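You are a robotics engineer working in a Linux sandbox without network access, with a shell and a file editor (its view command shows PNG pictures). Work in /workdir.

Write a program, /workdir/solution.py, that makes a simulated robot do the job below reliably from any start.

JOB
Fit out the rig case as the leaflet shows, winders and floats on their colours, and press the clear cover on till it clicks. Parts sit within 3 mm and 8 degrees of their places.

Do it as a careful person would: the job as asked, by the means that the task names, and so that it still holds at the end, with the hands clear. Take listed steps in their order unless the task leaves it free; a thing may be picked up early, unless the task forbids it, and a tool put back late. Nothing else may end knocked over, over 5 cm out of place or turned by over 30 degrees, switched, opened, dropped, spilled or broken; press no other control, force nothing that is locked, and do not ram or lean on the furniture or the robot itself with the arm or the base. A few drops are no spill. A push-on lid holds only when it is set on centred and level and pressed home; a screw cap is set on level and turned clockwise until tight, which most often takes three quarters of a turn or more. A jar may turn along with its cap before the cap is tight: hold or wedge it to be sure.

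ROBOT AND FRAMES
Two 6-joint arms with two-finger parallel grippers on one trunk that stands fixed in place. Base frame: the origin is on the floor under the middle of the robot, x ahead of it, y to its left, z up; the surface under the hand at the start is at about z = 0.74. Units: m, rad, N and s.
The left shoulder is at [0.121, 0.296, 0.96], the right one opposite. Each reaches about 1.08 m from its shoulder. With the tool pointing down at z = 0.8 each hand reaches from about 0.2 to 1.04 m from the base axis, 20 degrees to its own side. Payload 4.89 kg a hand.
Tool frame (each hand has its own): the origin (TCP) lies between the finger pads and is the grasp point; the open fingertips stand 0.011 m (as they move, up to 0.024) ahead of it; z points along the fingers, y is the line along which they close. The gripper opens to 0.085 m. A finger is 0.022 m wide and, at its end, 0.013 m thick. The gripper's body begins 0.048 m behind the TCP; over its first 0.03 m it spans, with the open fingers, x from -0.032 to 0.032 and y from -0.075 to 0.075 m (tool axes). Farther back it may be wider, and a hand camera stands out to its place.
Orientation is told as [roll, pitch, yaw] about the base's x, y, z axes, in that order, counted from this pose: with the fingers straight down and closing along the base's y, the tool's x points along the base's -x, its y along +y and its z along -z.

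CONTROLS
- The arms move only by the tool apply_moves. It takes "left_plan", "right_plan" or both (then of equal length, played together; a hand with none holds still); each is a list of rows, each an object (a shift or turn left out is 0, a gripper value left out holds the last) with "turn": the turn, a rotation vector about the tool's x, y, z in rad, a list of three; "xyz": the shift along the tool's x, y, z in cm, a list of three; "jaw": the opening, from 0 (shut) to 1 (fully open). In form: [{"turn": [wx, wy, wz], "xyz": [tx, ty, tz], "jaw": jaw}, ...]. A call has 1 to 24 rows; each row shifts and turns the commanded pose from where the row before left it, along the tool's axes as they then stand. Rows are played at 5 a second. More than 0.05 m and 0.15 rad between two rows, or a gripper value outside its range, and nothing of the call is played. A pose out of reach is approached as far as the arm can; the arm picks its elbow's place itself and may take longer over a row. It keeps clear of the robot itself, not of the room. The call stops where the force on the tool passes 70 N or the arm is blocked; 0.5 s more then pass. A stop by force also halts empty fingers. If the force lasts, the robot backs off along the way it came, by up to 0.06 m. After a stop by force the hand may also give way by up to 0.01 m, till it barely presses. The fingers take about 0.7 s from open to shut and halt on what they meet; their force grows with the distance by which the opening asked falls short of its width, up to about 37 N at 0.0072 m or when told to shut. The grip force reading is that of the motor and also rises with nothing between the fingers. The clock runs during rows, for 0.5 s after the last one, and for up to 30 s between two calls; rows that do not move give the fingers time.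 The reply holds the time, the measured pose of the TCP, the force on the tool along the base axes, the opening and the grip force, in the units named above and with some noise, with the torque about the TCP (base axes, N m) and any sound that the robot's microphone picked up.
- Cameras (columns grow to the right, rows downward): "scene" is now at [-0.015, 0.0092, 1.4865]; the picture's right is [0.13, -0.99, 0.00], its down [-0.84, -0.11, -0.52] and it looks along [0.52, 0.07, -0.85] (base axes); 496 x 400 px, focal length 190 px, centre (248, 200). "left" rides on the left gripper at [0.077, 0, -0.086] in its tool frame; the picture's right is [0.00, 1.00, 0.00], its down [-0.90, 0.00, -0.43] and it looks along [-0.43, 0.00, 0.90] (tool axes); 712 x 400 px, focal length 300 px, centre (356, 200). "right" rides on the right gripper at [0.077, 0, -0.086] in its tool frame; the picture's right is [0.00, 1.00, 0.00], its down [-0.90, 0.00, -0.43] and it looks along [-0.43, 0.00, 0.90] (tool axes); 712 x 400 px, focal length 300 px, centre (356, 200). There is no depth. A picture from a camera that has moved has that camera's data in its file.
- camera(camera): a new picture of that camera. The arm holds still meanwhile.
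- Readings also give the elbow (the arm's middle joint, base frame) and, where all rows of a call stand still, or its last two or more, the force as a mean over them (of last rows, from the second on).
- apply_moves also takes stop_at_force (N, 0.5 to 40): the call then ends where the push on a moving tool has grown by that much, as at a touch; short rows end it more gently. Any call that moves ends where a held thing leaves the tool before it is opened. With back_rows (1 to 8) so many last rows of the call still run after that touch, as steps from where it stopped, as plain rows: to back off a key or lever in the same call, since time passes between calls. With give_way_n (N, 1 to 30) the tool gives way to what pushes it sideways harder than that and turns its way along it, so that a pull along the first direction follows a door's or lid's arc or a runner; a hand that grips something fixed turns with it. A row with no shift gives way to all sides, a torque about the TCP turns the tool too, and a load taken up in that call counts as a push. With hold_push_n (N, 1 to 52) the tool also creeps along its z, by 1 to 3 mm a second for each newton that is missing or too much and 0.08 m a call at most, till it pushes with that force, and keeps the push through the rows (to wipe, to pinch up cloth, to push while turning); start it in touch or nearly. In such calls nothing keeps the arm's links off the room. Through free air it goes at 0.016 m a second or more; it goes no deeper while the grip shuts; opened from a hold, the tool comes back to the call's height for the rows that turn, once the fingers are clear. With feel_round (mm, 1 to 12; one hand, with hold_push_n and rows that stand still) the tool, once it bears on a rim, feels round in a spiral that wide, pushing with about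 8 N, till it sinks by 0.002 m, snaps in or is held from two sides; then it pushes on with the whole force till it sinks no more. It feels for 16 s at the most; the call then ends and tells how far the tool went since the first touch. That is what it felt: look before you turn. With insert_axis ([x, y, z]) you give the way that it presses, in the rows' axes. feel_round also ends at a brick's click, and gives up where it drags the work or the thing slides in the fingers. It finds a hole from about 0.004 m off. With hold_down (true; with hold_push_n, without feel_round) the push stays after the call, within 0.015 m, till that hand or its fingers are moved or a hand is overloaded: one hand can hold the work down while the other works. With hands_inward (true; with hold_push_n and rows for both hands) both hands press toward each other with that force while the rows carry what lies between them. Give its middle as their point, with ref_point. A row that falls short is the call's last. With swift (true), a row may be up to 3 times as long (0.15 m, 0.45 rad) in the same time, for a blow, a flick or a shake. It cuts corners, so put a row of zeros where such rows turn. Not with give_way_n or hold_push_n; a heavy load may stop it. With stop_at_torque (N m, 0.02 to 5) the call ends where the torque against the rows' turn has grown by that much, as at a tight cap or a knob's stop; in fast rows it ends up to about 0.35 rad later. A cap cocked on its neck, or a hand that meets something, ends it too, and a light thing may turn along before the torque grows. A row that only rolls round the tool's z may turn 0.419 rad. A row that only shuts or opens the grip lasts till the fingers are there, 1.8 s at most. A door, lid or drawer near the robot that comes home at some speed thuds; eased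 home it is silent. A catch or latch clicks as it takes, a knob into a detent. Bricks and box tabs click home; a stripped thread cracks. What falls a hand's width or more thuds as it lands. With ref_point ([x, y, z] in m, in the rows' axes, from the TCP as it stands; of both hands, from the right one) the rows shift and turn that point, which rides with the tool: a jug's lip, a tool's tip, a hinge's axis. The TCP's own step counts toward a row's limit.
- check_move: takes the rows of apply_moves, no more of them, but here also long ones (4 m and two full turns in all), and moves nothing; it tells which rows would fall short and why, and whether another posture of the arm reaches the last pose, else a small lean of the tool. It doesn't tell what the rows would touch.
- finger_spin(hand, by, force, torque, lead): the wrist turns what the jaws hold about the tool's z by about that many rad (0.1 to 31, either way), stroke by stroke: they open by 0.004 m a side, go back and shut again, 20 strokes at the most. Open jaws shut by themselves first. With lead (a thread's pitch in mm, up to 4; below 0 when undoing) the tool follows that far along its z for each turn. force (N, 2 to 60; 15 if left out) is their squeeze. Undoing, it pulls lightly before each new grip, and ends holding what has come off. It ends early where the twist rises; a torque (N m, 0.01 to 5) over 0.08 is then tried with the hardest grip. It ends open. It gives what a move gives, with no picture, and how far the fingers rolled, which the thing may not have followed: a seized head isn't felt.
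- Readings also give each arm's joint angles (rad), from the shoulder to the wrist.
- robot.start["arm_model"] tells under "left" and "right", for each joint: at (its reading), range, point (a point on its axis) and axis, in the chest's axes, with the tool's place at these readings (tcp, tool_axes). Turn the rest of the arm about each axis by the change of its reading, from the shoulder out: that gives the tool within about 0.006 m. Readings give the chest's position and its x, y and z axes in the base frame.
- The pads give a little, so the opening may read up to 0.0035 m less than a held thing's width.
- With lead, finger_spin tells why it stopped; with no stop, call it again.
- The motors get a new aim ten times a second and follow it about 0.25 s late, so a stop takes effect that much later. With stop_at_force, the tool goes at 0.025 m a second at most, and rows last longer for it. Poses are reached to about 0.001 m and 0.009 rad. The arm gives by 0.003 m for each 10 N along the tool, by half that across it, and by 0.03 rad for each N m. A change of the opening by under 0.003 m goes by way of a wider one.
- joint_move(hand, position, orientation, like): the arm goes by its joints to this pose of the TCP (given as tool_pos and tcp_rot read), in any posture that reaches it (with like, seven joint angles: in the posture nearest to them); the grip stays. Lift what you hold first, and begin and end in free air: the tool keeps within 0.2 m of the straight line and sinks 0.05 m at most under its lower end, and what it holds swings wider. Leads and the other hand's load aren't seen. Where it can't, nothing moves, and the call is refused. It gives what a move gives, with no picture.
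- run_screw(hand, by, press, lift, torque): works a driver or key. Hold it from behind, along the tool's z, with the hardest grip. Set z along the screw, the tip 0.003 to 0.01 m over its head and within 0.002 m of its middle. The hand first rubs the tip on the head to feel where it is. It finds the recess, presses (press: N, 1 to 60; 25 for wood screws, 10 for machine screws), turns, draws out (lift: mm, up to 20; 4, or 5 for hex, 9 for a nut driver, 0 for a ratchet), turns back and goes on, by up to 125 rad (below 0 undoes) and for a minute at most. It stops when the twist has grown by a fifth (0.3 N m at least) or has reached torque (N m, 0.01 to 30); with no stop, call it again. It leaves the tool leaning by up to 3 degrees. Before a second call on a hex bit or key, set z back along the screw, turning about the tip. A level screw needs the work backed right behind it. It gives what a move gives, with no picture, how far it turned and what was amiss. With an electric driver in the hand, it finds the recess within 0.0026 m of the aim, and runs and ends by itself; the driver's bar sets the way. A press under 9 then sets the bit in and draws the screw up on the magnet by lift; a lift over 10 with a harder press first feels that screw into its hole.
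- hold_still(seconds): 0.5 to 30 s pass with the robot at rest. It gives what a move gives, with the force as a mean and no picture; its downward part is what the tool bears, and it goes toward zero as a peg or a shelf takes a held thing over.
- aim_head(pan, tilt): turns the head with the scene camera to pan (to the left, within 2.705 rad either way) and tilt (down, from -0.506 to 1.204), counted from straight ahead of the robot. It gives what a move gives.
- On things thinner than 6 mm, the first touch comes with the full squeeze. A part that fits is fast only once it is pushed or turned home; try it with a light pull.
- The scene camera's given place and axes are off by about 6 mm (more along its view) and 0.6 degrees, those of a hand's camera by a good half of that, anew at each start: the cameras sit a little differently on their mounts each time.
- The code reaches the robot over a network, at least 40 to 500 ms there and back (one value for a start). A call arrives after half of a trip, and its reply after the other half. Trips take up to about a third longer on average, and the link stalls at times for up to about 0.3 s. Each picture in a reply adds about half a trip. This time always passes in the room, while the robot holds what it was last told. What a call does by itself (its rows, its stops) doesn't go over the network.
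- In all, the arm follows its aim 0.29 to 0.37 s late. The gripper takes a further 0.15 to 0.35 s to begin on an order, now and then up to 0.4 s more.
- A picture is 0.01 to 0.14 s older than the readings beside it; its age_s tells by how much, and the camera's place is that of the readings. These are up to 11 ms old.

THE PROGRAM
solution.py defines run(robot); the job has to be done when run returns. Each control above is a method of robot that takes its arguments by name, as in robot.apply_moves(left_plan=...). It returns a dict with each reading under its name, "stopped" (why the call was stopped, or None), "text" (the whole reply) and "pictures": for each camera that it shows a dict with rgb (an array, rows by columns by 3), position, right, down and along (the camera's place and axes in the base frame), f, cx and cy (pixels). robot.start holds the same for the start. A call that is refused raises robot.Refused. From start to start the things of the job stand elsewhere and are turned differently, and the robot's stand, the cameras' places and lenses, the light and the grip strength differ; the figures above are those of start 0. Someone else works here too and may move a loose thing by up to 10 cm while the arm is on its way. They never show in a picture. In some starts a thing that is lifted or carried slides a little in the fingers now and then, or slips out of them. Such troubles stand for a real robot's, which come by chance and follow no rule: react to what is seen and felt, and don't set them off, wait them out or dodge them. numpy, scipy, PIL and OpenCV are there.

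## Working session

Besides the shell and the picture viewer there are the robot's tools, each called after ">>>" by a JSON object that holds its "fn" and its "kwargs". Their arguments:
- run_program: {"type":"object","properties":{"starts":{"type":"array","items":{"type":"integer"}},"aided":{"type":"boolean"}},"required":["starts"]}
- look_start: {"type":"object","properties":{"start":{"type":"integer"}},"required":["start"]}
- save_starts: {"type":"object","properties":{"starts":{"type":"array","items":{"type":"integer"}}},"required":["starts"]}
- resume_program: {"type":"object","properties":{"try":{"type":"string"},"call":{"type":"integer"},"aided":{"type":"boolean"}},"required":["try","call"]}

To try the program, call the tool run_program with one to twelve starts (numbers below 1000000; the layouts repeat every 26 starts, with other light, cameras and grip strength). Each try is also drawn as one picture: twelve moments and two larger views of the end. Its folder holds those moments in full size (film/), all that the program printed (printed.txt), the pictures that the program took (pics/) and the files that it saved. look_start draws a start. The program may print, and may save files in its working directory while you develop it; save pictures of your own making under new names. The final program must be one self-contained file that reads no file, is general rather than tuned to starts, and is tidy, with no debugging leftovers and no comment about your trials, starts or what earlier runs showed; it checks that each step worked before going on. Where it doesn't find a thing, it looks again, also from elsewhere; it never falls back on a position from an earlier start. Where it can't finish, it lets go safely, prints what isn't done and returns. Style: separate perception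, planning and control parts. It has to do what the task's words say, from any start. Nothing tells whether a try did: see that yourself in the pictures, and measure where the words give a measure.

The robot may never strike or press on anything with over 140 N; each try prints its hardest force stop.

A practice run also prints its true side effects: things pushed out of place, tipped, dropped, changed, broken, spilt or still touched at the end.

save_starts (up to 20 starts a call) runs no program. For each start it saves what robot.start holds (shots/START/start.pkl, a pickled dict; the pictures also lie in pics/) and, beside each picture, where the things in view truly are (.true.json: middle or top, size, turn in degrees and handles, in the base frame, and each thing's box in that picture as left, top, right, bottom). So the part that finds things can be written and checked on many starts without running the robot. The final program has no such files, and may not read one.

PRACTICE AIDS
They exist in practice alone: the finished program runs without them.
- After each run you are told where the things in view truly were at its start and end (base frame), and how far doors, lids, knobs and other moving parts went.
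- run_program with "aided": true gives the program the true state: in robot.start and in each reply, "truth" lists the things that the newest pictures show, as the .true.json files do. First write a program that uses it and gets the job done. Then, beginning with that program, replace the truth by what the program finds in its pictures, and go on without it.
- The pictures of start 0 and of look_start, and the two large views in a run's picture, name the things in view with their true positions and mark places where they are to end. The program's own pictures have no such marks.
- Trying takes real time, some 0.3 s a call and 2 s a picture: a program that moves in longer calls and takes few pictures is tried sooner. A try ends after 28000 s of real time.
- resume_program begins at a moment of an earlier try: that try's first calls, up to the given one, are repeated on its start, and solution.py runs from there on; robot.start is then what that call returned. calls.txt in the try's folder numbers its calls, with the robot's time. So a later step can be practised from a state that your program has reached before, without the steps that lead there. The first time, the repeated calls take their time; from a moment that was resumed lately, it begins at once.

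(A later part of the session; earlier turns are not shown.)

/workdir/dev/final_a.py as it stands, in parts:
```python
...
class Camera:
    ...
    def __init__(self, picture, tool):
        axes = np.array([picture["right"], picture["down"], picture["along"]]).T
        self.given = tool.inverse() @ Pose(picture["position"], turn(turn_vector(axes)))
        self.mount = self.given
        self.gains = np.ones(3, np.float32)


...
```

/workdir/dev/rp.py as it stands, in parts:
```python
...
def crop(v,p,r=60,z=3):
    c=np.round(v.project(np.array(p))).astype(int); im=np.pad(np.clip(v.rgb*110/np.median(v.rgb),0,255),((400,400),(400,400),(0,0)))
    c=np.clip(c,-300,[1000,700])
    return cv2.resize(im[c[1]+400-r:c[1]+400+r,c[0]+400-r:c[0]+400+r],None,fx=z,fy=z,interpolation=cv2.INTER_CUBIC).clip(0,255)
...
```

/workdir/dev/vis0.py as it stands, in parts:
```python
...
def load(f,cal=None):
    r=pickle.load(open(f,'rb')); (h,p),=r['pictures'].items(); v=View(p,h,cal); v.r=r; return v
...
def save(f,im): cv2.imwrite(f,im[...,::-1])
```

>>> {"fn": "run_program", "kwargs": {"starts": [347,348,349,350,351,353,354,355,356,357]}}

```text
start 347: the program ran to its end; ended at 886 s after 550 calls; force stops 0; side effects: none; picture: runs/035_start347/film.png
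truly, at the start (base frame, m): rig case middle [0.347, -0.313, 0.752], turned -99.0 degrees; long divider middle [0.44, 0.095, 0.77], turned -90.0 degrees; short divider middle [0.315, 0.165, 0.77], turned -90.0 degrees; red rig winder middle [0.424, 0.281, 0.766], turned -84.0 degrees; orange rig winder middle [0.602, 0.087, 0.766], turned 75.0 degrees; yellow rig winder middle [0.303, 0.087, 0.775], turned -169.0 degrees; green rig winder middle [0.281, -0.073, 0.775], turned -119.0 degrees; blue rig winder middle [0.617, 0.257, 0.748], turned -167.0 degrees; spare hook tub middle [0.605, -0.021, 0.757], turned -102.0 degrees; medium sinker middle [0.595, 0.028, 0.76], turned -92.0 degrees; large sinker middle [0.618, 0.183, 0.762], turned -62.0 degrees; orange float middle [0.453, 0.24, 0.776], turned -73.0 degrees; white float middle [0.613, -0.105, 0.767], turned 142.0 degrees; clear cover middle [0.55, -0.304, 0.782], turned -95.0 degrees; red beaded hook middle [0.509, -0.562, 0.756], turned -76.0 degrees; case parts board middle [0.42, 0.095, 0.753], turned -90.0 degrees
truly, at the end (base frame, m): rig case middle [0.346, -0.314, 0.752], turned -98.0 degrees; long divider middle [0.347, -0.313, 0.766], turned -98.0 degrees; short divider middle [0.309, -0.327, 0.766], turned -8.0 degrees; red rig winder middle [0.396, -0.223, 0.771], turned -98.0 degrees; orange rig winder middle [0.391, -0.257, 0.771], turned 82.0 degrees; yellow rig winder middle [0.386, -0.291, 0.771], turned -98.0 degrees; green rig winder middle [0.381, -0.324, 0.771], turned -98.0 degrees; blue rig winder middle [0.376, -0.358, 0.771], turned 82.0 degrees; spare hook tub middle [0.37, -0.405, 0.762], turned -82.0 degrees; small sinker middle [0.322, -0.216, 0.763], turned 5.0 degrees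; medium sinker middle [0.316, -0.253, 0.765], turned -121.0 degrees; large sinker middle [0.311, -0.293, 0.767], turned -114.0 degrees; orange float middle [0.301, -0.358, 0.772], turned -154.0 degrees; white float middle [0.296, -0.399, 0.772], turned 117.0 degrees; clear cover middle [0.346, -0.314, 0.794], turned -98.0 degrees
The rig case is fitted out and closed.

start 348: the program ran to its end; ended at 860 s after 523 calls; force stops 0; side effects: none; picture: runs/035_start348/film.png
truly, at the start (base frame, m): rig case middle [0.41, -0.26, 0.752], turned -96.0 degrees; long divider middle [0.49, 0.095, 0.77], turned -90.0 degrees; short divider middle [0.365, 0.165, 0.77], turned -90.0 degrees; red rig winder middle [0.296, -0.148, 0.766], turned -6.0 degrees; orange rig winder middle [0.429, 0.187, 0.775], turned 98.0 degrees; yellow rig winder middle [0.665, 0.211, 0.766], turned -85.0 degrees; green rig winder middle [0.334, 0.246, 0.775], turned 19.0 degrees; blue rig winder middle [0.317, -0.012, 0.766], turned -12.0 degrees; spare hook tub middle [0.365, 0.025, 0.766], turned -90.0 degrees; small sinker middle [0.434, -0.016, 0.767], turned 73.0 degrees; medium sinker middle [0.353, -0.105, 0.76], turned 5.0 degrees; large sinker middle [0.403, 0.277, 0.762], turned -41.0 degrees; orange float middle [0.357, 0.101, 0.776], turned -41.0 degrees; white float middle [0.307, 0.095, 0.767], turned -121.0 degrees; clear cover middle [0.601, -0.365, 0.782], turned -93.0 degrees; case parts board middle [0.47, 0.095, 0.753], turned -90.0 degrees
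truly, at the end (base frame, m): rig case middle [0.41, -0.26, 0.752], turned -95.0 degrees; long divider middle [0.409, -0.26, 0.766], turned -95.0 degrees; short divider middle [0.373, -0.275, 0.766], turned 175.0 degrees; red rig winder middle [0.455, -0.167, 0.771], turned -95.0 degrees; orange rig winder middle [0.452, -0.201, 0.771], turned 85.0 degrees; yellow rig winder middle [0.448, -0.235, 0.771], turned -95.0 degrees; green rig winder middle [0.445, -0.269, 0.771], turned -95.0 degrees; blue rig winder middle [0.441, -0.303, 0.771], turned -95.0 degrees; spare hook tub middle [0.437, -0.35, 0.762], turned -132.0 degrees; small sinker middle [0.38, -0.164, 0.763], turned 60.0 degrees; medium sinker middle [0.376, -0.201, 0.765], turned 17.0 degrees; large sinker middle [0.373, -0.242, 0.767], turned -42.0 degrees; orange float middle [0.367, -0.307, 0.772], turned -12.0 degrees; white float middle [0.363, -0.348, 0.772], turned 147.0 degrees; clear cover middle [0.41, -0.26, 0.794], turned -95.0 degrees
The rig case is fitted out and closed.

start 349: the program ran to its end; ended at 1058 s after 545 calls; force stops 0; side effects: none; picture: runs/035_start349/film.png
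truly, at the start (base frame, m): rig case middle [0.341, -0.322, 0.752], turned -88.0 degrees; long divider middle [0.44, 0.045, 0.77], turned -90.0 degrees; short divider middle [0.315, 0.115, 0.77], turned -90.0 degrees; red rig winder middle [0.601, 0.071, 0.766], turned 170.0 degrees; orange rig winder middle [0.293, 0.035, 0.775], turned -83.0 degrees; yellow rig winder middle [0.638, 0.156, 0.766], turned -95.0 degrees; green rig winder middle [0.255, -0.028, 0.766], turned 47.0 degrees; blue rig winder middle [0.558, 0.072, 0.775], turned -10.0 degrees; spare hook tub middle [0.606, -0.007, 0.757], turned -114.0 degrees; medium sinker middle [0.325, -0.1, 0.769], turned -93.0 degrees; large sinker middle [0.615, -0.136, 0.762], turned 176.0 degrees; orange float middle [0.535, 0.225, 0.767], turned 36.0 degrees; white float middle [0.549, -0.031, 0.776], turned 161.0 degrees; clear cover middle [0.542, -0.321, 0.782], turned -88.0 degrees; case leaflet middle [0.762, -0.118, 0.873], turned -94.0 degrees; red beaded hook middle [0.509, -0.612, 0.756], turned -76.0 degrees
truly, at the end (base frame, m): rig case middle [0.341, -0.32, 0.752], turned -88.0 degrees; long divider middle [0.341, -0.32, 0.766], turned -88.0 degrees; short divider middle [0.306, -0.34, 0.766], turned 2.0 degrees; red rig winder middle [0.374, -0.223, 0.771], turned 92.0 degrees; orange rig winder middle [0.375, -0.257, 0.771], turned -88.0 degrees; yellow rig winder middle [0.376, -0.29, 0.771], turned -88.0 degrees; green rig winder middle [0.377, -0.325, 0.771], turned 92.0 degrees; blue rig winder middle [0.378, -0.359, 0.771], turned 92.0 degrees; spare hook tub middle [0.38, -0.406, 0.762], turned -145.0 degrees; small sinker middle [0.299, -0.229, 0.763], turned -92.0 degrees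; medium sinker middle [0.301, -0.266, 0.765], turned -32.0 degrees; large sinker middle [0.302, -0.307, 0.767], turned 153.0 degrees; orange float middle [0.304, -0.372, 0.772], turned -34.0 degrees; white float middle [0.306, -0.414, 0.772], turned 107.0 degrees; clear cover middle [0.341, -0.32, 0.794], turned -88.0 degrees
The rig case is fitted out and closed.

start 350: the program ran to its end; ended at 1157 s after 741 calls; force stops 0; side effects: none; picture: runs/035_start350/film.png
truly, at the start (base frame, m): rig case middle [0.388, -0.245, 0.752], turned -95.0 degrees; long divider middle [0.489, 0.111, 0.77], turned -88.0 degrees; short divider middle [0.362, 0.176, 0.77], turned -88.0 degrees; red rig winder middle [0.674, 0.003, 0.766], turned 18.0 degrees; orange rig winder middle [0.445, -0.05, 0.775], turned -11.0 degrees; yellow rig winder middle [0.585, 0.271, 0.775], turned -48.0 degrees; green rig winder middle [0.576, -0.039, 0.775], turned -57.0 degrees; blue rig winder middle [0.288, 0.137, 0.748], turned 74.0 degrees; spare hook tub middle [0.366, -0.06, 0.766], turned 0.0 degrees; medium sinker middle [0.692, 0.064, 0.76], turned -148.0 degrees; large sinker middle [0.434, 0.263, 0.771], turned -114.0 degrees; orange float middle [0.336, 0.245, 0.776], turned 104.0 degrees; white float middle [0.42, 0.058, 0.776], turned 143.0 degrees; clear cover middle [0.574, -0.237, 0.782], turned -92.0 degrees; case leaflet middle [0.85, -0.157, 0.873], turned -86.0 degrees; case parts board middle [0.469, 0.11, 0.753], turned -88.0 degrees
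truly, at the end (base frame, m): rig case middle [0.388, -0.247, 0.752], turned -95.0 degrees; long divider middle [0.388, -0.247, 0.766], turned -95.0 degrees; short divider middle [0.351, -0.262, 0.766], turned 176.0 degrees; red rig winder middle [0.431, -0.153, 0.771], turned 85.0 degrees; orange rig winder middle [0.428, -0.187, 0.771], turned -95.0 degrees; yellow rig winder middle [0.427, -0.221, 0.771], turned -95.0 degrees; green rig winder middle [0.422, -0.255, 0.771], turned 85.0 degrees; blue rig winder middle [0.42, -0.289, 0.771], turned -95.0 degrees; spare hook tub middle [0.416, -0.336, 0.762], turned -45.0 degrees; small sinker middle [0.358, -0.151, 0.763], turned 80.0 degrees; medium sinker middle [0.355, -0.188, 0.765], turned -105.0 degrees; large sinker middle [0.351, -0.229, 0.767], turned -118.0 degrees; orange float middle [0.346, -0.293, 0.772], turned 131.0 degrees; white float middle [0.343, -0.335, 0.772], turned 60.0 degrees; clear cover middle [0.388, -0.247, 0.794], turned -95.0 degrees
short divider: it slipped out of the fingers
green winder: it slipped out of the fingers
green winder: it slipped out of the fingers
The rig case is fitted out and closed.

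start 351: the program ran to its end; ended at 887 s after 562 calls; force stops 0; side effects: none; picture: runs/035_start351/film.png
truly, at the start (base frame, m): rig case middle [0.38, -0.232, 0.752], turned -89.0 degrees; long divider middle [0.479, 0.109, 0.77], turned -92.0 degrees; short divider middle [0.356, 0.182, 0.77], turned -92.0 degrees; red rig winder middle [0.356, 0.271, 0.775], turned -160.0 degrees; orange rig winder middle [0.467, -0.088, 0.754], turned 50.0 degrees; yellow rig winder middle [0.333, -0.049, 0.775], turned -159.0 degrees; green rig winder middle [0.391, 0.036, 0.775], turned -13.0 degrees; blue rig winder middle [0.694, 0.005, 0.766], turned 156.0 degrees; spare hook tub middle [0.58, 0.257, 0.766], turned 110.0 degrees; small sinker middle [0.554, -0.085, 0.758], turned -55.0 degrees; medium sinker middle [0.633, 0.166, 0.76], turned 124.0 degrees; large sinker middle [0.7, 0.226, 0.762], turned 124.0 degrees; orange float middle [0.693, -0.143, 0.767], turned 81.0 degrees; white float middle [0.496, 0.266, 0.776], turned 142.0 degrees; clear cover middle [0.622, -0.332, 0.782], turned 109.0 degrees; case parts board middle [0.459, 0.109, 0.753], turned -92.0 degrees
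truly, at the end (base frame, m): rig case middle [0.379, -0.229, 0.752], turned -89.0 degrees; long divider middle [0.379, -0.229, 0.766], turned -89.0 degrees; short divider middle [0.344, -0.247, 0.766], turned -179.0 degrees; red rig winder middle [0.413, -0.131, 0.771], turned 91.0 degrees; orange rig winder middle [0.414, -0.166, 0.771], turned 91.0 degrees; yellow rig winder middle [0.414, -0.199, 0.771], turned 91.0 degrees; green rig winder middle [0.415, -0.234, 0.771], turned -89.0 degrees; blue rig winder middle [0.415, -0.267, 0.771], turned 91.0 degrees; spare hook tub middle [0.417, -0.316, 0.762], turned 69.0 degrees; small sinker middle [0.339, -0.136, 0.763], turned -48.0 degrees; medium sinker middle [0.34, -0.173, 0.765], turned 170.0 degrees; large sinker middle [0.341, -0.214, 0.767], turned 78.0 degrees; orange float middle [0.342, -0.279, 0.772], turned 25.0 degrees; white float middle [0.342, -0.321, 0.772], turned 99.0 degrees; clear cover middle [0.379, -0.229, 0.794], turned 91.0 degrees
cover: it slipped out of the fingers
The rig case is fitted out and closed.

start 353: the program ran to its end; ended at 1127 s after 679 calls; force stops 0; side effects: none; picture: runs/035_start353/film.png
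truly, at the start (base frame, m): rig case middle [0.282, -0.23, 0.752], turned 78.0 degrees; long divider middle [0.39, 0.195, 0.77], turned -90.0 degrees; short divider middle [0.265, 0.265, 0.77], turned -90.0 degrees; red rig winder middle [0.561, 0.008, 0.766], turned 124.0 degrees; orange rig winder middle [0.556, 0.09, 0.766], turned 113.0 degrees; yellow rig winder middle [0.516, 0.328, 0.755], turned -180.0 degrees; green rig winder middle [0.4, 0.35, 0.775], turned -110.0 degrees; blue rig winder middle [0.343, 0.298, 0.775], turned -97.0 degrees; spare hook tub middle [0.278, 0.171, 0.766], turned 23.0 degrees; medium sinker middle [0.206, 0.067, 0.749], turned 86.0 degrees; large sinker middle [0.251, 0.397, 0.751], turned 176.0 degrees; orange float middle [0.35, 0.227, 0.776], turned -76.0 degrees; white float middle [0.416, 0.049, 0.776], turned -43.0 degrees; clear cover middle [0.507, -0.16, 0.782], turned -92.0 degrees; case leaflet middle [0.719, -0.055, 0.873], turned -84.0 degrees; case parts board middle [0.37, 0.195, 0.753], turned -90.0 degrees
truly, at the end (base frame, m): rig case middle [0.283, -0.23, 0.752], turned 78.0 degrees; long divider middle [0.283, -0.23, 0.766], turned -102.0 degrees; short divider middle [0.321, -0.22, 0.766], turned 168.0 degrees; red rig winder middle [0.228, -0.318, 0.771], turned 78.0 degrees; orange rig winder middle [0.235, -0.284, 0.771], turned 78.0 degrees; yellow rig winder middle [0.242, -0.251, 0.771], turned -102.0 degrees; green rig winder middle [0.249, -0.218, 0.771], turned -101.0 degrees; blue rig winder middle [0.256, -0.185, 0.771], turned -102.0 degrees; spare hook tub middle [0.266, -0.137, 0.762], turned 38.0 degrees; small sinker middle [0.301, -0.329, 0.763], turned -62.0 degrees; medium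 sinker middle [0.308, -0.293, 0.765], turned 135.0 degrees; large sinker middle [0.317, -0.253, 0.767], turned 90.0 degrees; orange float middle [0.33, -0.189, 0.772], turned -62.0 degrees; white float middle [0.339, -0.148, 0.772], turned -59.0 degrees; clear cover middle [0.283, -0.23, 0.794], turned -102.0 degrees
tub: it isn't where it was
The rig case is fitted out and closed.

start 354: the program ran to its end; ended at 904 s after 543 calls; force stops 0; side effects: none; picture: runs/035_start354/film.png
truly, at the start (base frame, m): rig case middle [0.287, -0.142, 0.752], turned -92.0 degrees; long divider middle [0.39, 0.195, 0.77], turned -90.0 degrees; short divider middle [0.265, 0.265, 0.77], turned -90.0 degrees; red rig winder middle [0.575, 0.214, 0.766], turned -75.0 degrees; orange rig winder middle [0.563, 0.095, 0.766], turned -67.0 degrees; yellow rig winder middle [0.506, 0.347, 0.775], turned -179.0 degrees; green rig winder middle [0.615, 0.311, 0.766], turned 171.0 degrees; blue rig winder middle [0.418, 0.291, 0.775], turned -176.0 degrees; spare hook tub middle [0.234, 0.335, 0.766], turned 10.0 degrees; large sinker middle [0.217, 0.206, 0.762], turned -98.0 degrees; orange float middle [0.409, 0.36, 0.776], turned -47.0 degrees; white float middle [0.317, 0.232, 0.776], turned -7.0 degrees; clear cover middle [0.491, -0.153, 0.782], turned -77.0 degrees; case leaflet middle [0.729, -0.092, 0.873], turned -89.0 degrees; case parts board middle [0.37, 0.195, 0.753], turned -90.0 degrees
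truly, at the end (base frame, m): rig case middle [0.285, -0.144, 0.752], turned -92.0 degrees; long divider middle [0.286, -0.144, 0.766], turned -92.0 degrees; short divider middle [0.25, -0.161, 0.766], turned 178.0 degrees; red rig winder middle [0.325, -0.049, 0.771], turned -92.0 degrees; orange rig winder middle [0.323, -0.083, 0.771], turned -93.0 degrees; yellow rig winder middle [0.323, -0.117, 0.771], turned 88.0 degrees; green rig winder middle [0.321, -0.151, 0.771], turned 88.0 degrees; blue rig winder middle [0.32, -0.185, 0.771], turned 88.0 degrees; spare hook tub middle [0.317, -0.233, 0.762], turned 41.0 degrees; small sinker middle [0.251, -0.05, 0.763], turned -37.0 degrees; medium sinker middle [0.25, -0.087, 0.765], turned 55.0 degrees; large sinker middle [0.248, -0.128, 0.767], turned -97.0 degrees; orange float middle [0.246, -0.192, 0.772], turned -151.0 degrees; white float middle [0.243, -0.234, 0.772], turned -50.0 degrees; clear cover middle [0.285, -0.144, 0.794], turned -93.0 degrees
The rig case is fitted out and closed.

start 355: the program ran to its end; ended at 1150 s after 654 calls; force stops 0; side effects: none; picture: runs/035_start355/film.png
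truly, at the start (base frame, m): rig case middle [0.654, -0.256, 0.752], turned -42.0 degrees; long divider middle [0.491, 0.06, 0.77], turned -45.0 degrees; short divider middle [0.354, 0.021, 0.77], turned -45.0 degrees; red rig winder middle [0.336, 0.179, 0.766], turned -78.0 degrees; orange rig winder middle [0.429, -0.124, 0.766], turned 28.0 degrees; yellow rig winder middle [0.433, 0.187, 0.775], turned 149.0 degrees; green rig winder middle [0.476, 0.238, 0.775], turned 50.0 degrees; blue rig winder middle [0.475, 0.024, 0.775], turned 49.0 degrees; spare hook tub middle [0.659, 0.122, 0.757], turned -32.0 degrees; medium sinker middle [0.543, -0.163, 0.749], turned -136.0 degrees; large sinker middle [0.402, -0.074, 0.771], turned 152.0 degrees; orange float middle [0.63, -0.046, 0.767], turned -45.0 degrees; white float middle [0.506, -0.16, 0.761], turned 133.0 degrees; clear cover middle [0.8, -0.11, 0.782], turned -45.0 degrees; case leaflet middle [0.838, 0.169, 0.873], turned -49.0 degrees; case parts board middle [0.477, 0.046, 0.753], turned -45.0 degrees
truly, at the end (base frame, m): rig case middle [0.654, -0.259, 0.752], turned -41.0 degrees; long divider middle [0.654, -0.259, 0.766], turned -41.0 degrees; short divider middle [0.644, -0.298, 0.766], turned -131.0 degrees; red rig winder middle [0.605, -0.168, 0.771], turned -41.0 degrees; orange rig winder middle [0.63, -0.191, 0.771], turned -41.0 degrees; yellow rig winder middle [0.656, -0.213, 0.771], turned 139.0 degrees; green rig winder middle [0.682, -0.235, 0.771], turned 139.0 degrees; blue rig winder middle [0.707, -0.257, 0.771], turned -42.0 degrees; spare hook tub middle [0.743, -0.29, 0.762], turned -11.0 degrees; medium sinker middle [0.587, -0.251, 0.765], turned -68.0 degrees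; large sinker middle [0.618, -0.278, 0.767], turned 112.0 degrees; orange float middle [0.666, -0.321, 0.772], turned -101.0 degrees; white float middle [0.698, -0.349, 0.772], turned -144.0 degrees; clear cover middle [0.654, -0.259, 0.794], turned -41.0 degrees
tub: the fingers touched something on the way down
The rig case is fitted out and closed.

start 356: the program ran to its end; ended at 907 s after 564 calls; force stops 0; side effects: none; picture: runs/035_start356/film.png
truly, at the start (base frame, m): rig case middle [0.481, -0.279, 0.752], turned -92.0 degrees; long divider middle [0.59, 0.095, 0.77], turned -90.0 degrees; short divider middle [0.465, 0.165, 0.77], turned -90.0 degrees; red rig winder middle [0.466, 0.257, 0.775], turned -11.0 degrees; orange rig winder middle [0.777, 0.228, 0.766], turned -74.0 degrees; yellow rig winder middle [0.51, -0.045, 0.775], turned 168.0 degrees; green rig winder middle [0.514, 0.244, 0.775], turned 159.0 degrees; blue rig winder middle [0.663, -0.084, 0.766], turned -91.0 degrees; spare hook tub middle [0.408, 0.162, 0.757], turned 65.0 degrees; small sinker middle [0.566, 0.074, 0.767], turned 14.0 degrees; medium sinker middle [0.563, -0.1, 0.749], turned -4.0 degrees; large sinker middle [0.6, 0.245, 0.771], turned 41.0 degrees; orange float middle [0.631, 0.1, 0.776], turned 30.0 degrees; white float middle [0.428, -0.106, 0.767], turned -28.0 degrees; clear cover middle [0.679, -0.244, 0.782], turned -79.0 degrees; case leaflet middle [0.929, -0.073, 0.873], turned -93.0 degrees
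truly, at the end (base frame, m): rig case middle [0.481, -0.279, 0.752], turned -92.0 degrees; long divider middle [0.481, -0.279, 0.766], turned -91.0 degrees; short divider middle [0.446, -0.296, 0.766], turned 179.0 degrees; red rig winder middle [0.52, -0.183, 0.771], turned -91.0 degrees; orange rig winder middle [0.519, -0.217, 0.771], turned -92.0 degrees; yellow rig winder middle [0.518, -0.251, 0.771], turned -92.0 degrees; green rig winder middle [0.517, -0.285, 0.771], turned 88.0 degrees; blue rig winder middle [0.517, -0.319, 0.771], turned -92.0 degrees; spare hook tub middle [0.513, -0.367, 0.762], turned 9.0 degrees; small sinker middle [0.446, -0.185, 0.763], turned -14.0 degrees; medium sinker middle [0.444, -0.222, 0.765], turned 35.0 degrees; large sinker middle [0.444, -0.263, 0.767], turned 3.0 degrees; orange float middle [0.442, -0.328, 0.772], turned -42.0 degrees; white float middle [0.44, -0.37, 0.772], turned -91.0 degrees; clear cover middle [0.481, -0.279, 0.794], turned -91.0 degrees
large sinker: the grip had the wrong width
The rig case is fitted out and closed.

start 357: the program ran to its end; ended at 1048 s after 512 calls; force stops 0; side effects: none; picture: runs/035_start357/film.png
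truly, at the start (base frame, m): rig case middle [0.395, -0.286, 0.752], turned -89.0 degrees; long divider middle [0.49, 0.095, 0.77], turned -90.0 degrees; short divider middle [0.365, 0.165, 0.77], turned -90.0 degrees; red rig winder middle [0.347, 0.245, 0.775], turned 47.0 degrees; orange rig winder middle [0.668, -0.099, 0.766], turned -36.0 degrees; yellow rig winder middle [0.679, 0.178, 0.766], turned -139.0 degrees; green rig winder middle [0.448, 0.193, 0.775], turned 124.0 degrees; blue rig winder middle [0.441, 0.119, 0.775], turned -99.0 degrees; spare hook tub middle [0.311, 0.035, 0.761], turned -136.0 degrees; medium sinker middle [0.639, 0.147, 0.749], turned -91.0 degrees; large sinker middle [0.374, -0.045, 0.771], turned -111.0 degrees; orange float middle [0.522, -0.081, 0.767], turned 60.0 degrees; white float middle [0.462, 0.274, 0.767], turned 27.0 degrees; clear cover middle [0.613, -0.289, 0.782], turned 96.0 degrees; case parts board middle [0.47, 0.095, 0.753], turned -90.0 degrees; red beaded hook middle [0.559, -0.562, 0.756], turned -76.0 degrees
truly, at the end (base frame, m): rig case middle [0.395, -0.284, 0.752], turned -88.0 degrees; long divider middle [0.395, -0.284, 0.766], turned -88.0 degrees; short divider middle [0.36, -0.303, 0.766], turned -178.0 degrees; red rig winder middle [0.428, -0.186, 0.771], turned 92.0 degrees; orange rig winder middle [0.43, -0.22, 0.771], turned -88.0 degrees; yellow rig winder middle [0.43, -0.254, 0.771], turned -88.0 degrees; green rig winder middle [0.431, -0.288, 0.771], turned 92.0 degrees; blue rig winder middle [0.432, -0.322, 0.771], turned -88.0 degrees; spare hook tub middle [0.433, -0.37, 0.762], turned 164.0 degrees; small sinker middle [0.354, -0.192, 0.763], turned 7.0 degrees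; medium sinker middle [0.356, -0.229, 0.765], turned -31.0 degrees; large sinker middle [0.356, -0.27, 0.767], turned -128.0 degrees; orange float middle [0.358, -0.334, 0.772], turned 18.0 degrees; white float middle [0.359, -0.377, 0.772], turned -11.0 degrees; clear cover middle [0.395, -0.284, 0.794], turned 92.0 degrees
The rig case is fitted out and closed.
```

```bash
cd /workdir && ls runs/035_start355 runs/035_start355/film | head -40; cat runs/035_start355/printed.txt; tail -12 runs/035_start355/calls.txt | cut -c1-220; sed -n 95,175p solution.py
```

```text
runs/035_start355:
calls.txt
film
film.png
pics
printed.txt
solution.py

runs/035_start355/film:
00_0s.png
01_43s.png
02_86s.png
03_138s.png
04_203s.png
05_286s.png
06_357s.png
07_498s.png
08_694s.png
09_871s.png
10_1020s.png
11_1150s.png
tub: the fingers touched something on the way down
The rig case is fitted out and closed.
643 1133.6 s apply_moves
644 1135.2 s apply_moves
645 1136.3 s apply_moves
646 1136.5 s camera
647 1136.9 s check_move
648 1139.6 s apply_moves
649 1139.8 s camera
650 1140.1 s check_move
651 1144.6 s apply_moves
652 1144.8 s camera
653 1145.7 s check_move
654 1149.5 s apply_moves


# ---------------------------------------------------------------- shapes of the things

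TABLE = 0.74
FULL_OPENING = 0.085

# The case, in mm from its middle on the table. Rings are x, y, top and outer radius.
CUPS = np.array([[-93.1, -38, 21.5, 11.15], [-56, -38, 21.5, 13.15], [-15, -38, 21.5, 15.15]])
POSTS = np.array([[50, -38, 19.5, 8.1], [92, -38, 19.5, 8.1]])
TUB_RING = np.array([87, 36, 17.5, 25.2])
RINGS = np.vstack([CUPS, POSTS, TUB_RING])
POCKETS = np.array([[-97.0 + 34 * k, 36] for k in range(5)])
POCKET_SIDE = (11.5, 20.0, 22.4)
RIM = (119.8, 71.9, 22.7)


def circle(count):
    angles = np.arange(count) * 2 * np.pi / count
    return np.stack([np.cos(angles), np.sin(angles), np.zeros(count)], 1)


def case_edges():
    """Points on the outer top edges of the case's walls, with their outward directions."""
    points, outward = [], []
    for x, y, top, radius in RINGS:
        rays = circle(int(3 * radius) + 8)
        points.append([x, y, top] + radius * rays)
        outward.append(rays)

    def straight(middle, direction, half, spacing):
        along = np.cross(UP, direction)
        points.append(middle + np.outer(np.arange(-half, half + 0.01, spacing), along))
        outward.append(np.tile(direction, (len(points[-1]), 1)))

    for sign in (-1.0, 1.0):
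        straight([sign * RIM[0], 0, RIM[2]], [sign, 0, 0], 65, 5)
        straight([0, sign * RIM[1], RIM[2]], [0, sign, 0], 115, 5)
        for x, y in POCKETS:
            straight([x + sign * POCKET_SIDE[0], y, POCKET_SIDE[2]], [sign, 0, 0], 16, 4)
    return np.vstack(points) * MM, np.vstack(outward)


def in_walls(points):
    """Whether any of these points of the case's frame lies within one of its walls."""
    flat, height = points[:, None, :2] / MM, points[:, 2:] / MM
    across, along = np.moveaxis(np.abs(flat - POCKETS), 2, 0)
    walls = (((np.abs(flat) - RIM[:2]).max(2), RIM[2]),
             (np.where(along < POCKET_SIDE[1], across - POCKET_SIDE[0], 1), POCKET_SIDE[2]),
             (np.linalg.norm(flat - RINGS[:, :2], axis=2) - RINGS[:, 3], RINGS[:, 2]))
    return any(((-2.5 < beyond) & (beyond < 0) & (height < top - 1)).any() for beyond, top in walls)


def box_corners(low, high):
    return np.array(list(itertools.product(*zip(low, high))), float)


def fingertip_lead(opening):
    """How far the fingertips stand ahead of the TCP at this opening."""
    sine = (opening / 2 - 5.2 * MM) / (57.15 * MM)
    return 24.4 * MM - 57.15 * MM * (1 - np.sqrt(1 - sine ** 2))


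def finger_boxes(opening):
    """Boxes (low and high corner, tool frame) round both fingers and their links."""
    pad, tip = opening / 2 / MM, fingertip_lead(opening) / MM
    boxes = [((-11, pad, tip - 6), (11, pad + 10, tip)),
             ((-11, pad, tip - 42), (11, pad + 13, tip - 6)),
             ((-18, max(pad - 6, 0), tip - 58), (18, pad + 33, tip - 40)),
             ((-19, 0, -100), (19, max(pad + 33, 66), tip - 54))]
    mirrored = [((a[0], -b[1], a[2]), (b[0], -a[1], b[2])) for a, b in boxes]
    return np.array(boxes + mirrored) * MM


def lathe(profile):
    """Points on the rings of a profile of (radius, height) in mm."""
    return np.vstack([radius * circle(40) + [0, 0, height] for radius, height in profile]) * MM


def block(length, width, low, high, x=0.0, y=0.0):
    return box_corners((x - length / 2, y - width / 2, low), (x + length / 2, y + width / 2, high)) * MM
```

View /workdir/runs/035_start355/film.png

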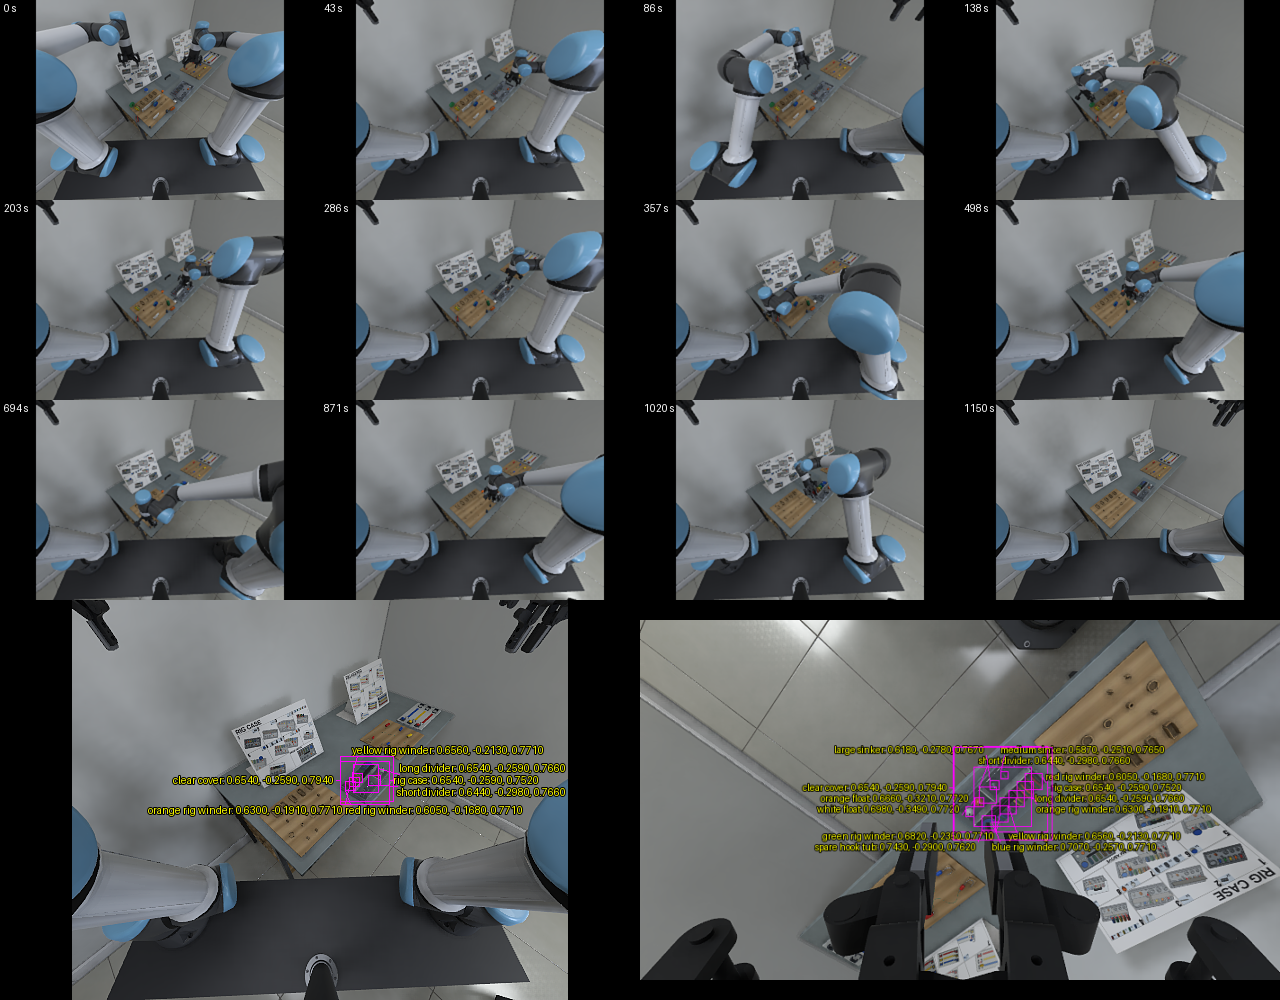

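```bash
cd /workdir && cat > dev/endcheck.py <<'EOF'
# rows: start; case x y yaw; then x y [yaw] of long, short, 5 winders, tub, 3 sinkers, 2 floats, cover (mm)
import sys, numpy as np
names='long short red orange yellow green blue tub small medium large ofloat wfloat cover'.split()
want=[(0,0),(19,-36)]+[(-97+34*k,36) for k in range(5)]+[(87,36),(-93.1,-38),(-56,-38),(-15,-38),(50,-38),(92,-38),(0,0)]
for line in sys.stdin:
    if not line.strip(): continue
    s,c,*parts=line.split(';'); cx,cy,yaw=map(float,c.split())
    P=[list(map(float,p.split())) for p in parts]
    def err(dy):
        a=np.radians(yaw+dy); R=np.array([[np.cos(a),np.sin(a)],[-np.sin(a),np.cos(a)]])
        return [np.linalg.norm(R@(np.array(p[:2])-[cx,cy])-w) if p else 0 for p,w in zip(P,want)]
    e=min((err(d) for d in np.linspace(-.5,.5,11)),key=lambda e:np.sum(np.square(e)))
    t=[abs((p[2]-yaw-(90 if n=='short' else 0)+90)%180-90) for n,p in zip(names,P) if len(p)>2]
    print(s,'worst %.1f mm (%s)'%(max(e),names[int(np.argmax(e))]),'turn %.0f deg'%max(t),'missing',[n for n,p in zip(names,P) if not p])
EOF
python3 dev/endcheck.py <<'EOF'
347;346 -314 -98;347 -313 -98;309 -327 -8;396 -223 -98;391 -257 82;386 -291 -98;381 -324 -98;376 -358 82;370 -405;322 -216;316 -253;311 -293;301 -358;296 -399;346 -314 -98
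348;410 -260 -95;409 -260 -95;373 -275 175;455 -167 -95;452 -201 85;448 -235 -95;445 -269 -95;441 -303 -95;437 -350;380 -164;376 -201;373 -242;367 -307;363 -348;410 -260 -95
349;341 -320 -88;341 -320 -88;306 -340 2;374 -223 92;375 -257 -88;376 -290 -88;377 -325 92;378 -359 92;380 -406;299 -229;301 -266;302 -307;304 -372;306 -414;341 -320 -88
350;388 -247 -95;388 -247 -95;351 -262 176;431 -153 85;428 -187 -95;427 -221 -95;422 -255 85;420 -289 -95;416 -336;358 -151;355 -188;351 -229;346 -293;343 -335;388 -247 -95
351;379 -229 -89;379 -229 -89;344 -247 -179;413 -131 91;414 -166 91;414 -199 91;415 -234 -89;415 -267 91;417 -316;339 -136;340 -173;341 -214;342 -279;342 -321;379 -229 91
353;283 -230 78;283 -230 -102;321 -220 168;228 -318 78;235 -284 78;242 -251 -102;249 -218 -101;256 -185 -102;266 -137;301 -329;308 -293;317 -253;330 -189;339 -148;283 -230 -102
354;285 -144 -92;286 -144 -92;250 -161 178;325 -49 -92;323 -83 -93;323 -117 88;321 -151 88;320 -185 88;317 -233;251 -50;250 -87;248 -128;246 -192;243 -234;285 -144 -93
355;654 -259 -41;654 -259 -41;644 -298 -131;605 -168 -41;630 -191 -41;656 -213 139;682 -235 139;707 -257 -42;743 -290;;587 -251;618 -278;666 -321;698 -349;654 -259 -41
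356;481 -279 -92;481 -279 -91;446 -296 179;520 -183 -91;519 -217 -92;518 -251 -92;517 -285 88;517 -319 -92;513 -367;446 -185;444 -222;444 -263;442 -328;440 -370;481 -279 -91
357;395 -284 -88;395 -284 -88;360 -303 -178;428 -186 92;430 -220 -88;430 -254 -88;431 -288 92;432 -322 -88;433 -370;354 -192;356 -229;356 -270;358 -334;359 -377;395 -284 92
EOF
ls runs/035_start355/pics | tail -32 | grep png | tr '\n' ' '; cat dev/t_pics.py
```

```text
347 worst 1.5 mm (short) turn 0 deg missing []
348 worst 1.5 mm (medium) turn 0 deg missing []
349 worst 1.2 mm (blue) turn 0 deg missing []
350 worst 1.5 mm (green) turn 1 deg missing []
351 worst 1.7 mm (short) turn 0 deg missing []
353 worst 1.6 mm (short) turn 1 deg missing []
354 worst 1.8 mm (short) turn 1 deg missing []
355 worst 0.8 mm (short) turn 1 deg missing ['small']
356 worst 1.8 mm (short) turn 1 deg missing []
357 worst 1.1 mm (short) turn 0 deg missing []
641_right.png 644_right.png 650_right.png 653_right.png 656_right.png 660_right.png 664_right.png 667_right.png 670_right.png 673_right.png 679_right.png 686_right.png 689_right.png 701_right.png 704_right.png 707_right.png # t_pics.py RUN i,j,k x y z [r zoom]: crops round a point
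exec(open('/workdir/dev/rp.py').read())
run=sys.argv[1]; L=load_log(run); cams=cams_of(run); p=np.array([float(a) for a in sys.argv[3:6]])
r=int(sys.argv[6]) if len(sys.argv)>6 else 70; z=int(sys.argv[7]) if len(sys.argv)>7 else 2
ims=[]
for i in map(int,sys.argv[2].split(',')):
    i=shots(L,0,i)[-1]; im=np.ascontiguousarray(crop(view_at(L,i,cams),p,r,z)).astype(np.uint8); cv2.putText(im,str(i),(2,14),0,0.5,(255,255,0)); ims.append(im)
from PIL import Image
Image.fromarray(np.hstack(ims)).save('/workdir/v/a.png')
```

```bash
cd /workdir && cat runs/035_start355/pics/660_right.json | head -c 600; echo; cat > dev/crop_final.py <<'EOF'
# crop_final.py RUN x y z n : crops round a point from the run's last n pictures
import sys,glob,json,numpy as np,cv2
from PIL import Image
run=sys.argv[1]; p=np.array([float(a) for a in sys.argv[2:5]]); n=int(sys.argv[5]); r=int(sys.argv[6]) if len(sys.argv)>6 else 60
ims=[]
for f in sorted(glob.glob(f'/workdir/runs/{run}/pics/*.png'),key=lambda f:int(f.split('/')[-1].split('_')[0]))[-n:]:
    j=json.load(open(f[:-4]+'.json')); j=j.get('camera',j) if isinstance(j.get('camera'),dict) else j
    d=p-np.array(j['position']); z=d@j['along']; u=j['cx']+j['f']*(d@j['right'])/z; v=j['cy']+j['f']*(d@j['down'])/z
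    if not(0<u<712 and 0<v<400 and z>0): continue
    im=Image.open(f).convert('RGB').crop((int(u-r),int(v-r),int(u+r),int(v+r))).resize((240,240),Image.LANCZOS)
    im=np.array(im); cv2.putText(im,f.split('/')[-1][:3],(2,14),0,0.5,(255,255,0)); ims.append(im)
while len(ims)%5: ims.append(ims[0]*0)
Image.fromarray(np.vstack([np.hstack(ims[i:i+5]) for i in range(0,len(ims),5)])).save('/workdir/v/a.png')
EOF
python3 dev/crop_final.py 035_start355 0.559 -0.227 0.763 18 50
```

```text
{"position": [0.69, -0.1849, 0.9611], "right": [0.6044, 0.7966, -0.0034], "down": [0.7738, -0.586, 0.2405], "along": [0.1896, -0.148, -0.9706], "f": 299.8, "cx": 356.0, "cy": 200.0, "age_s": 0.032}
```

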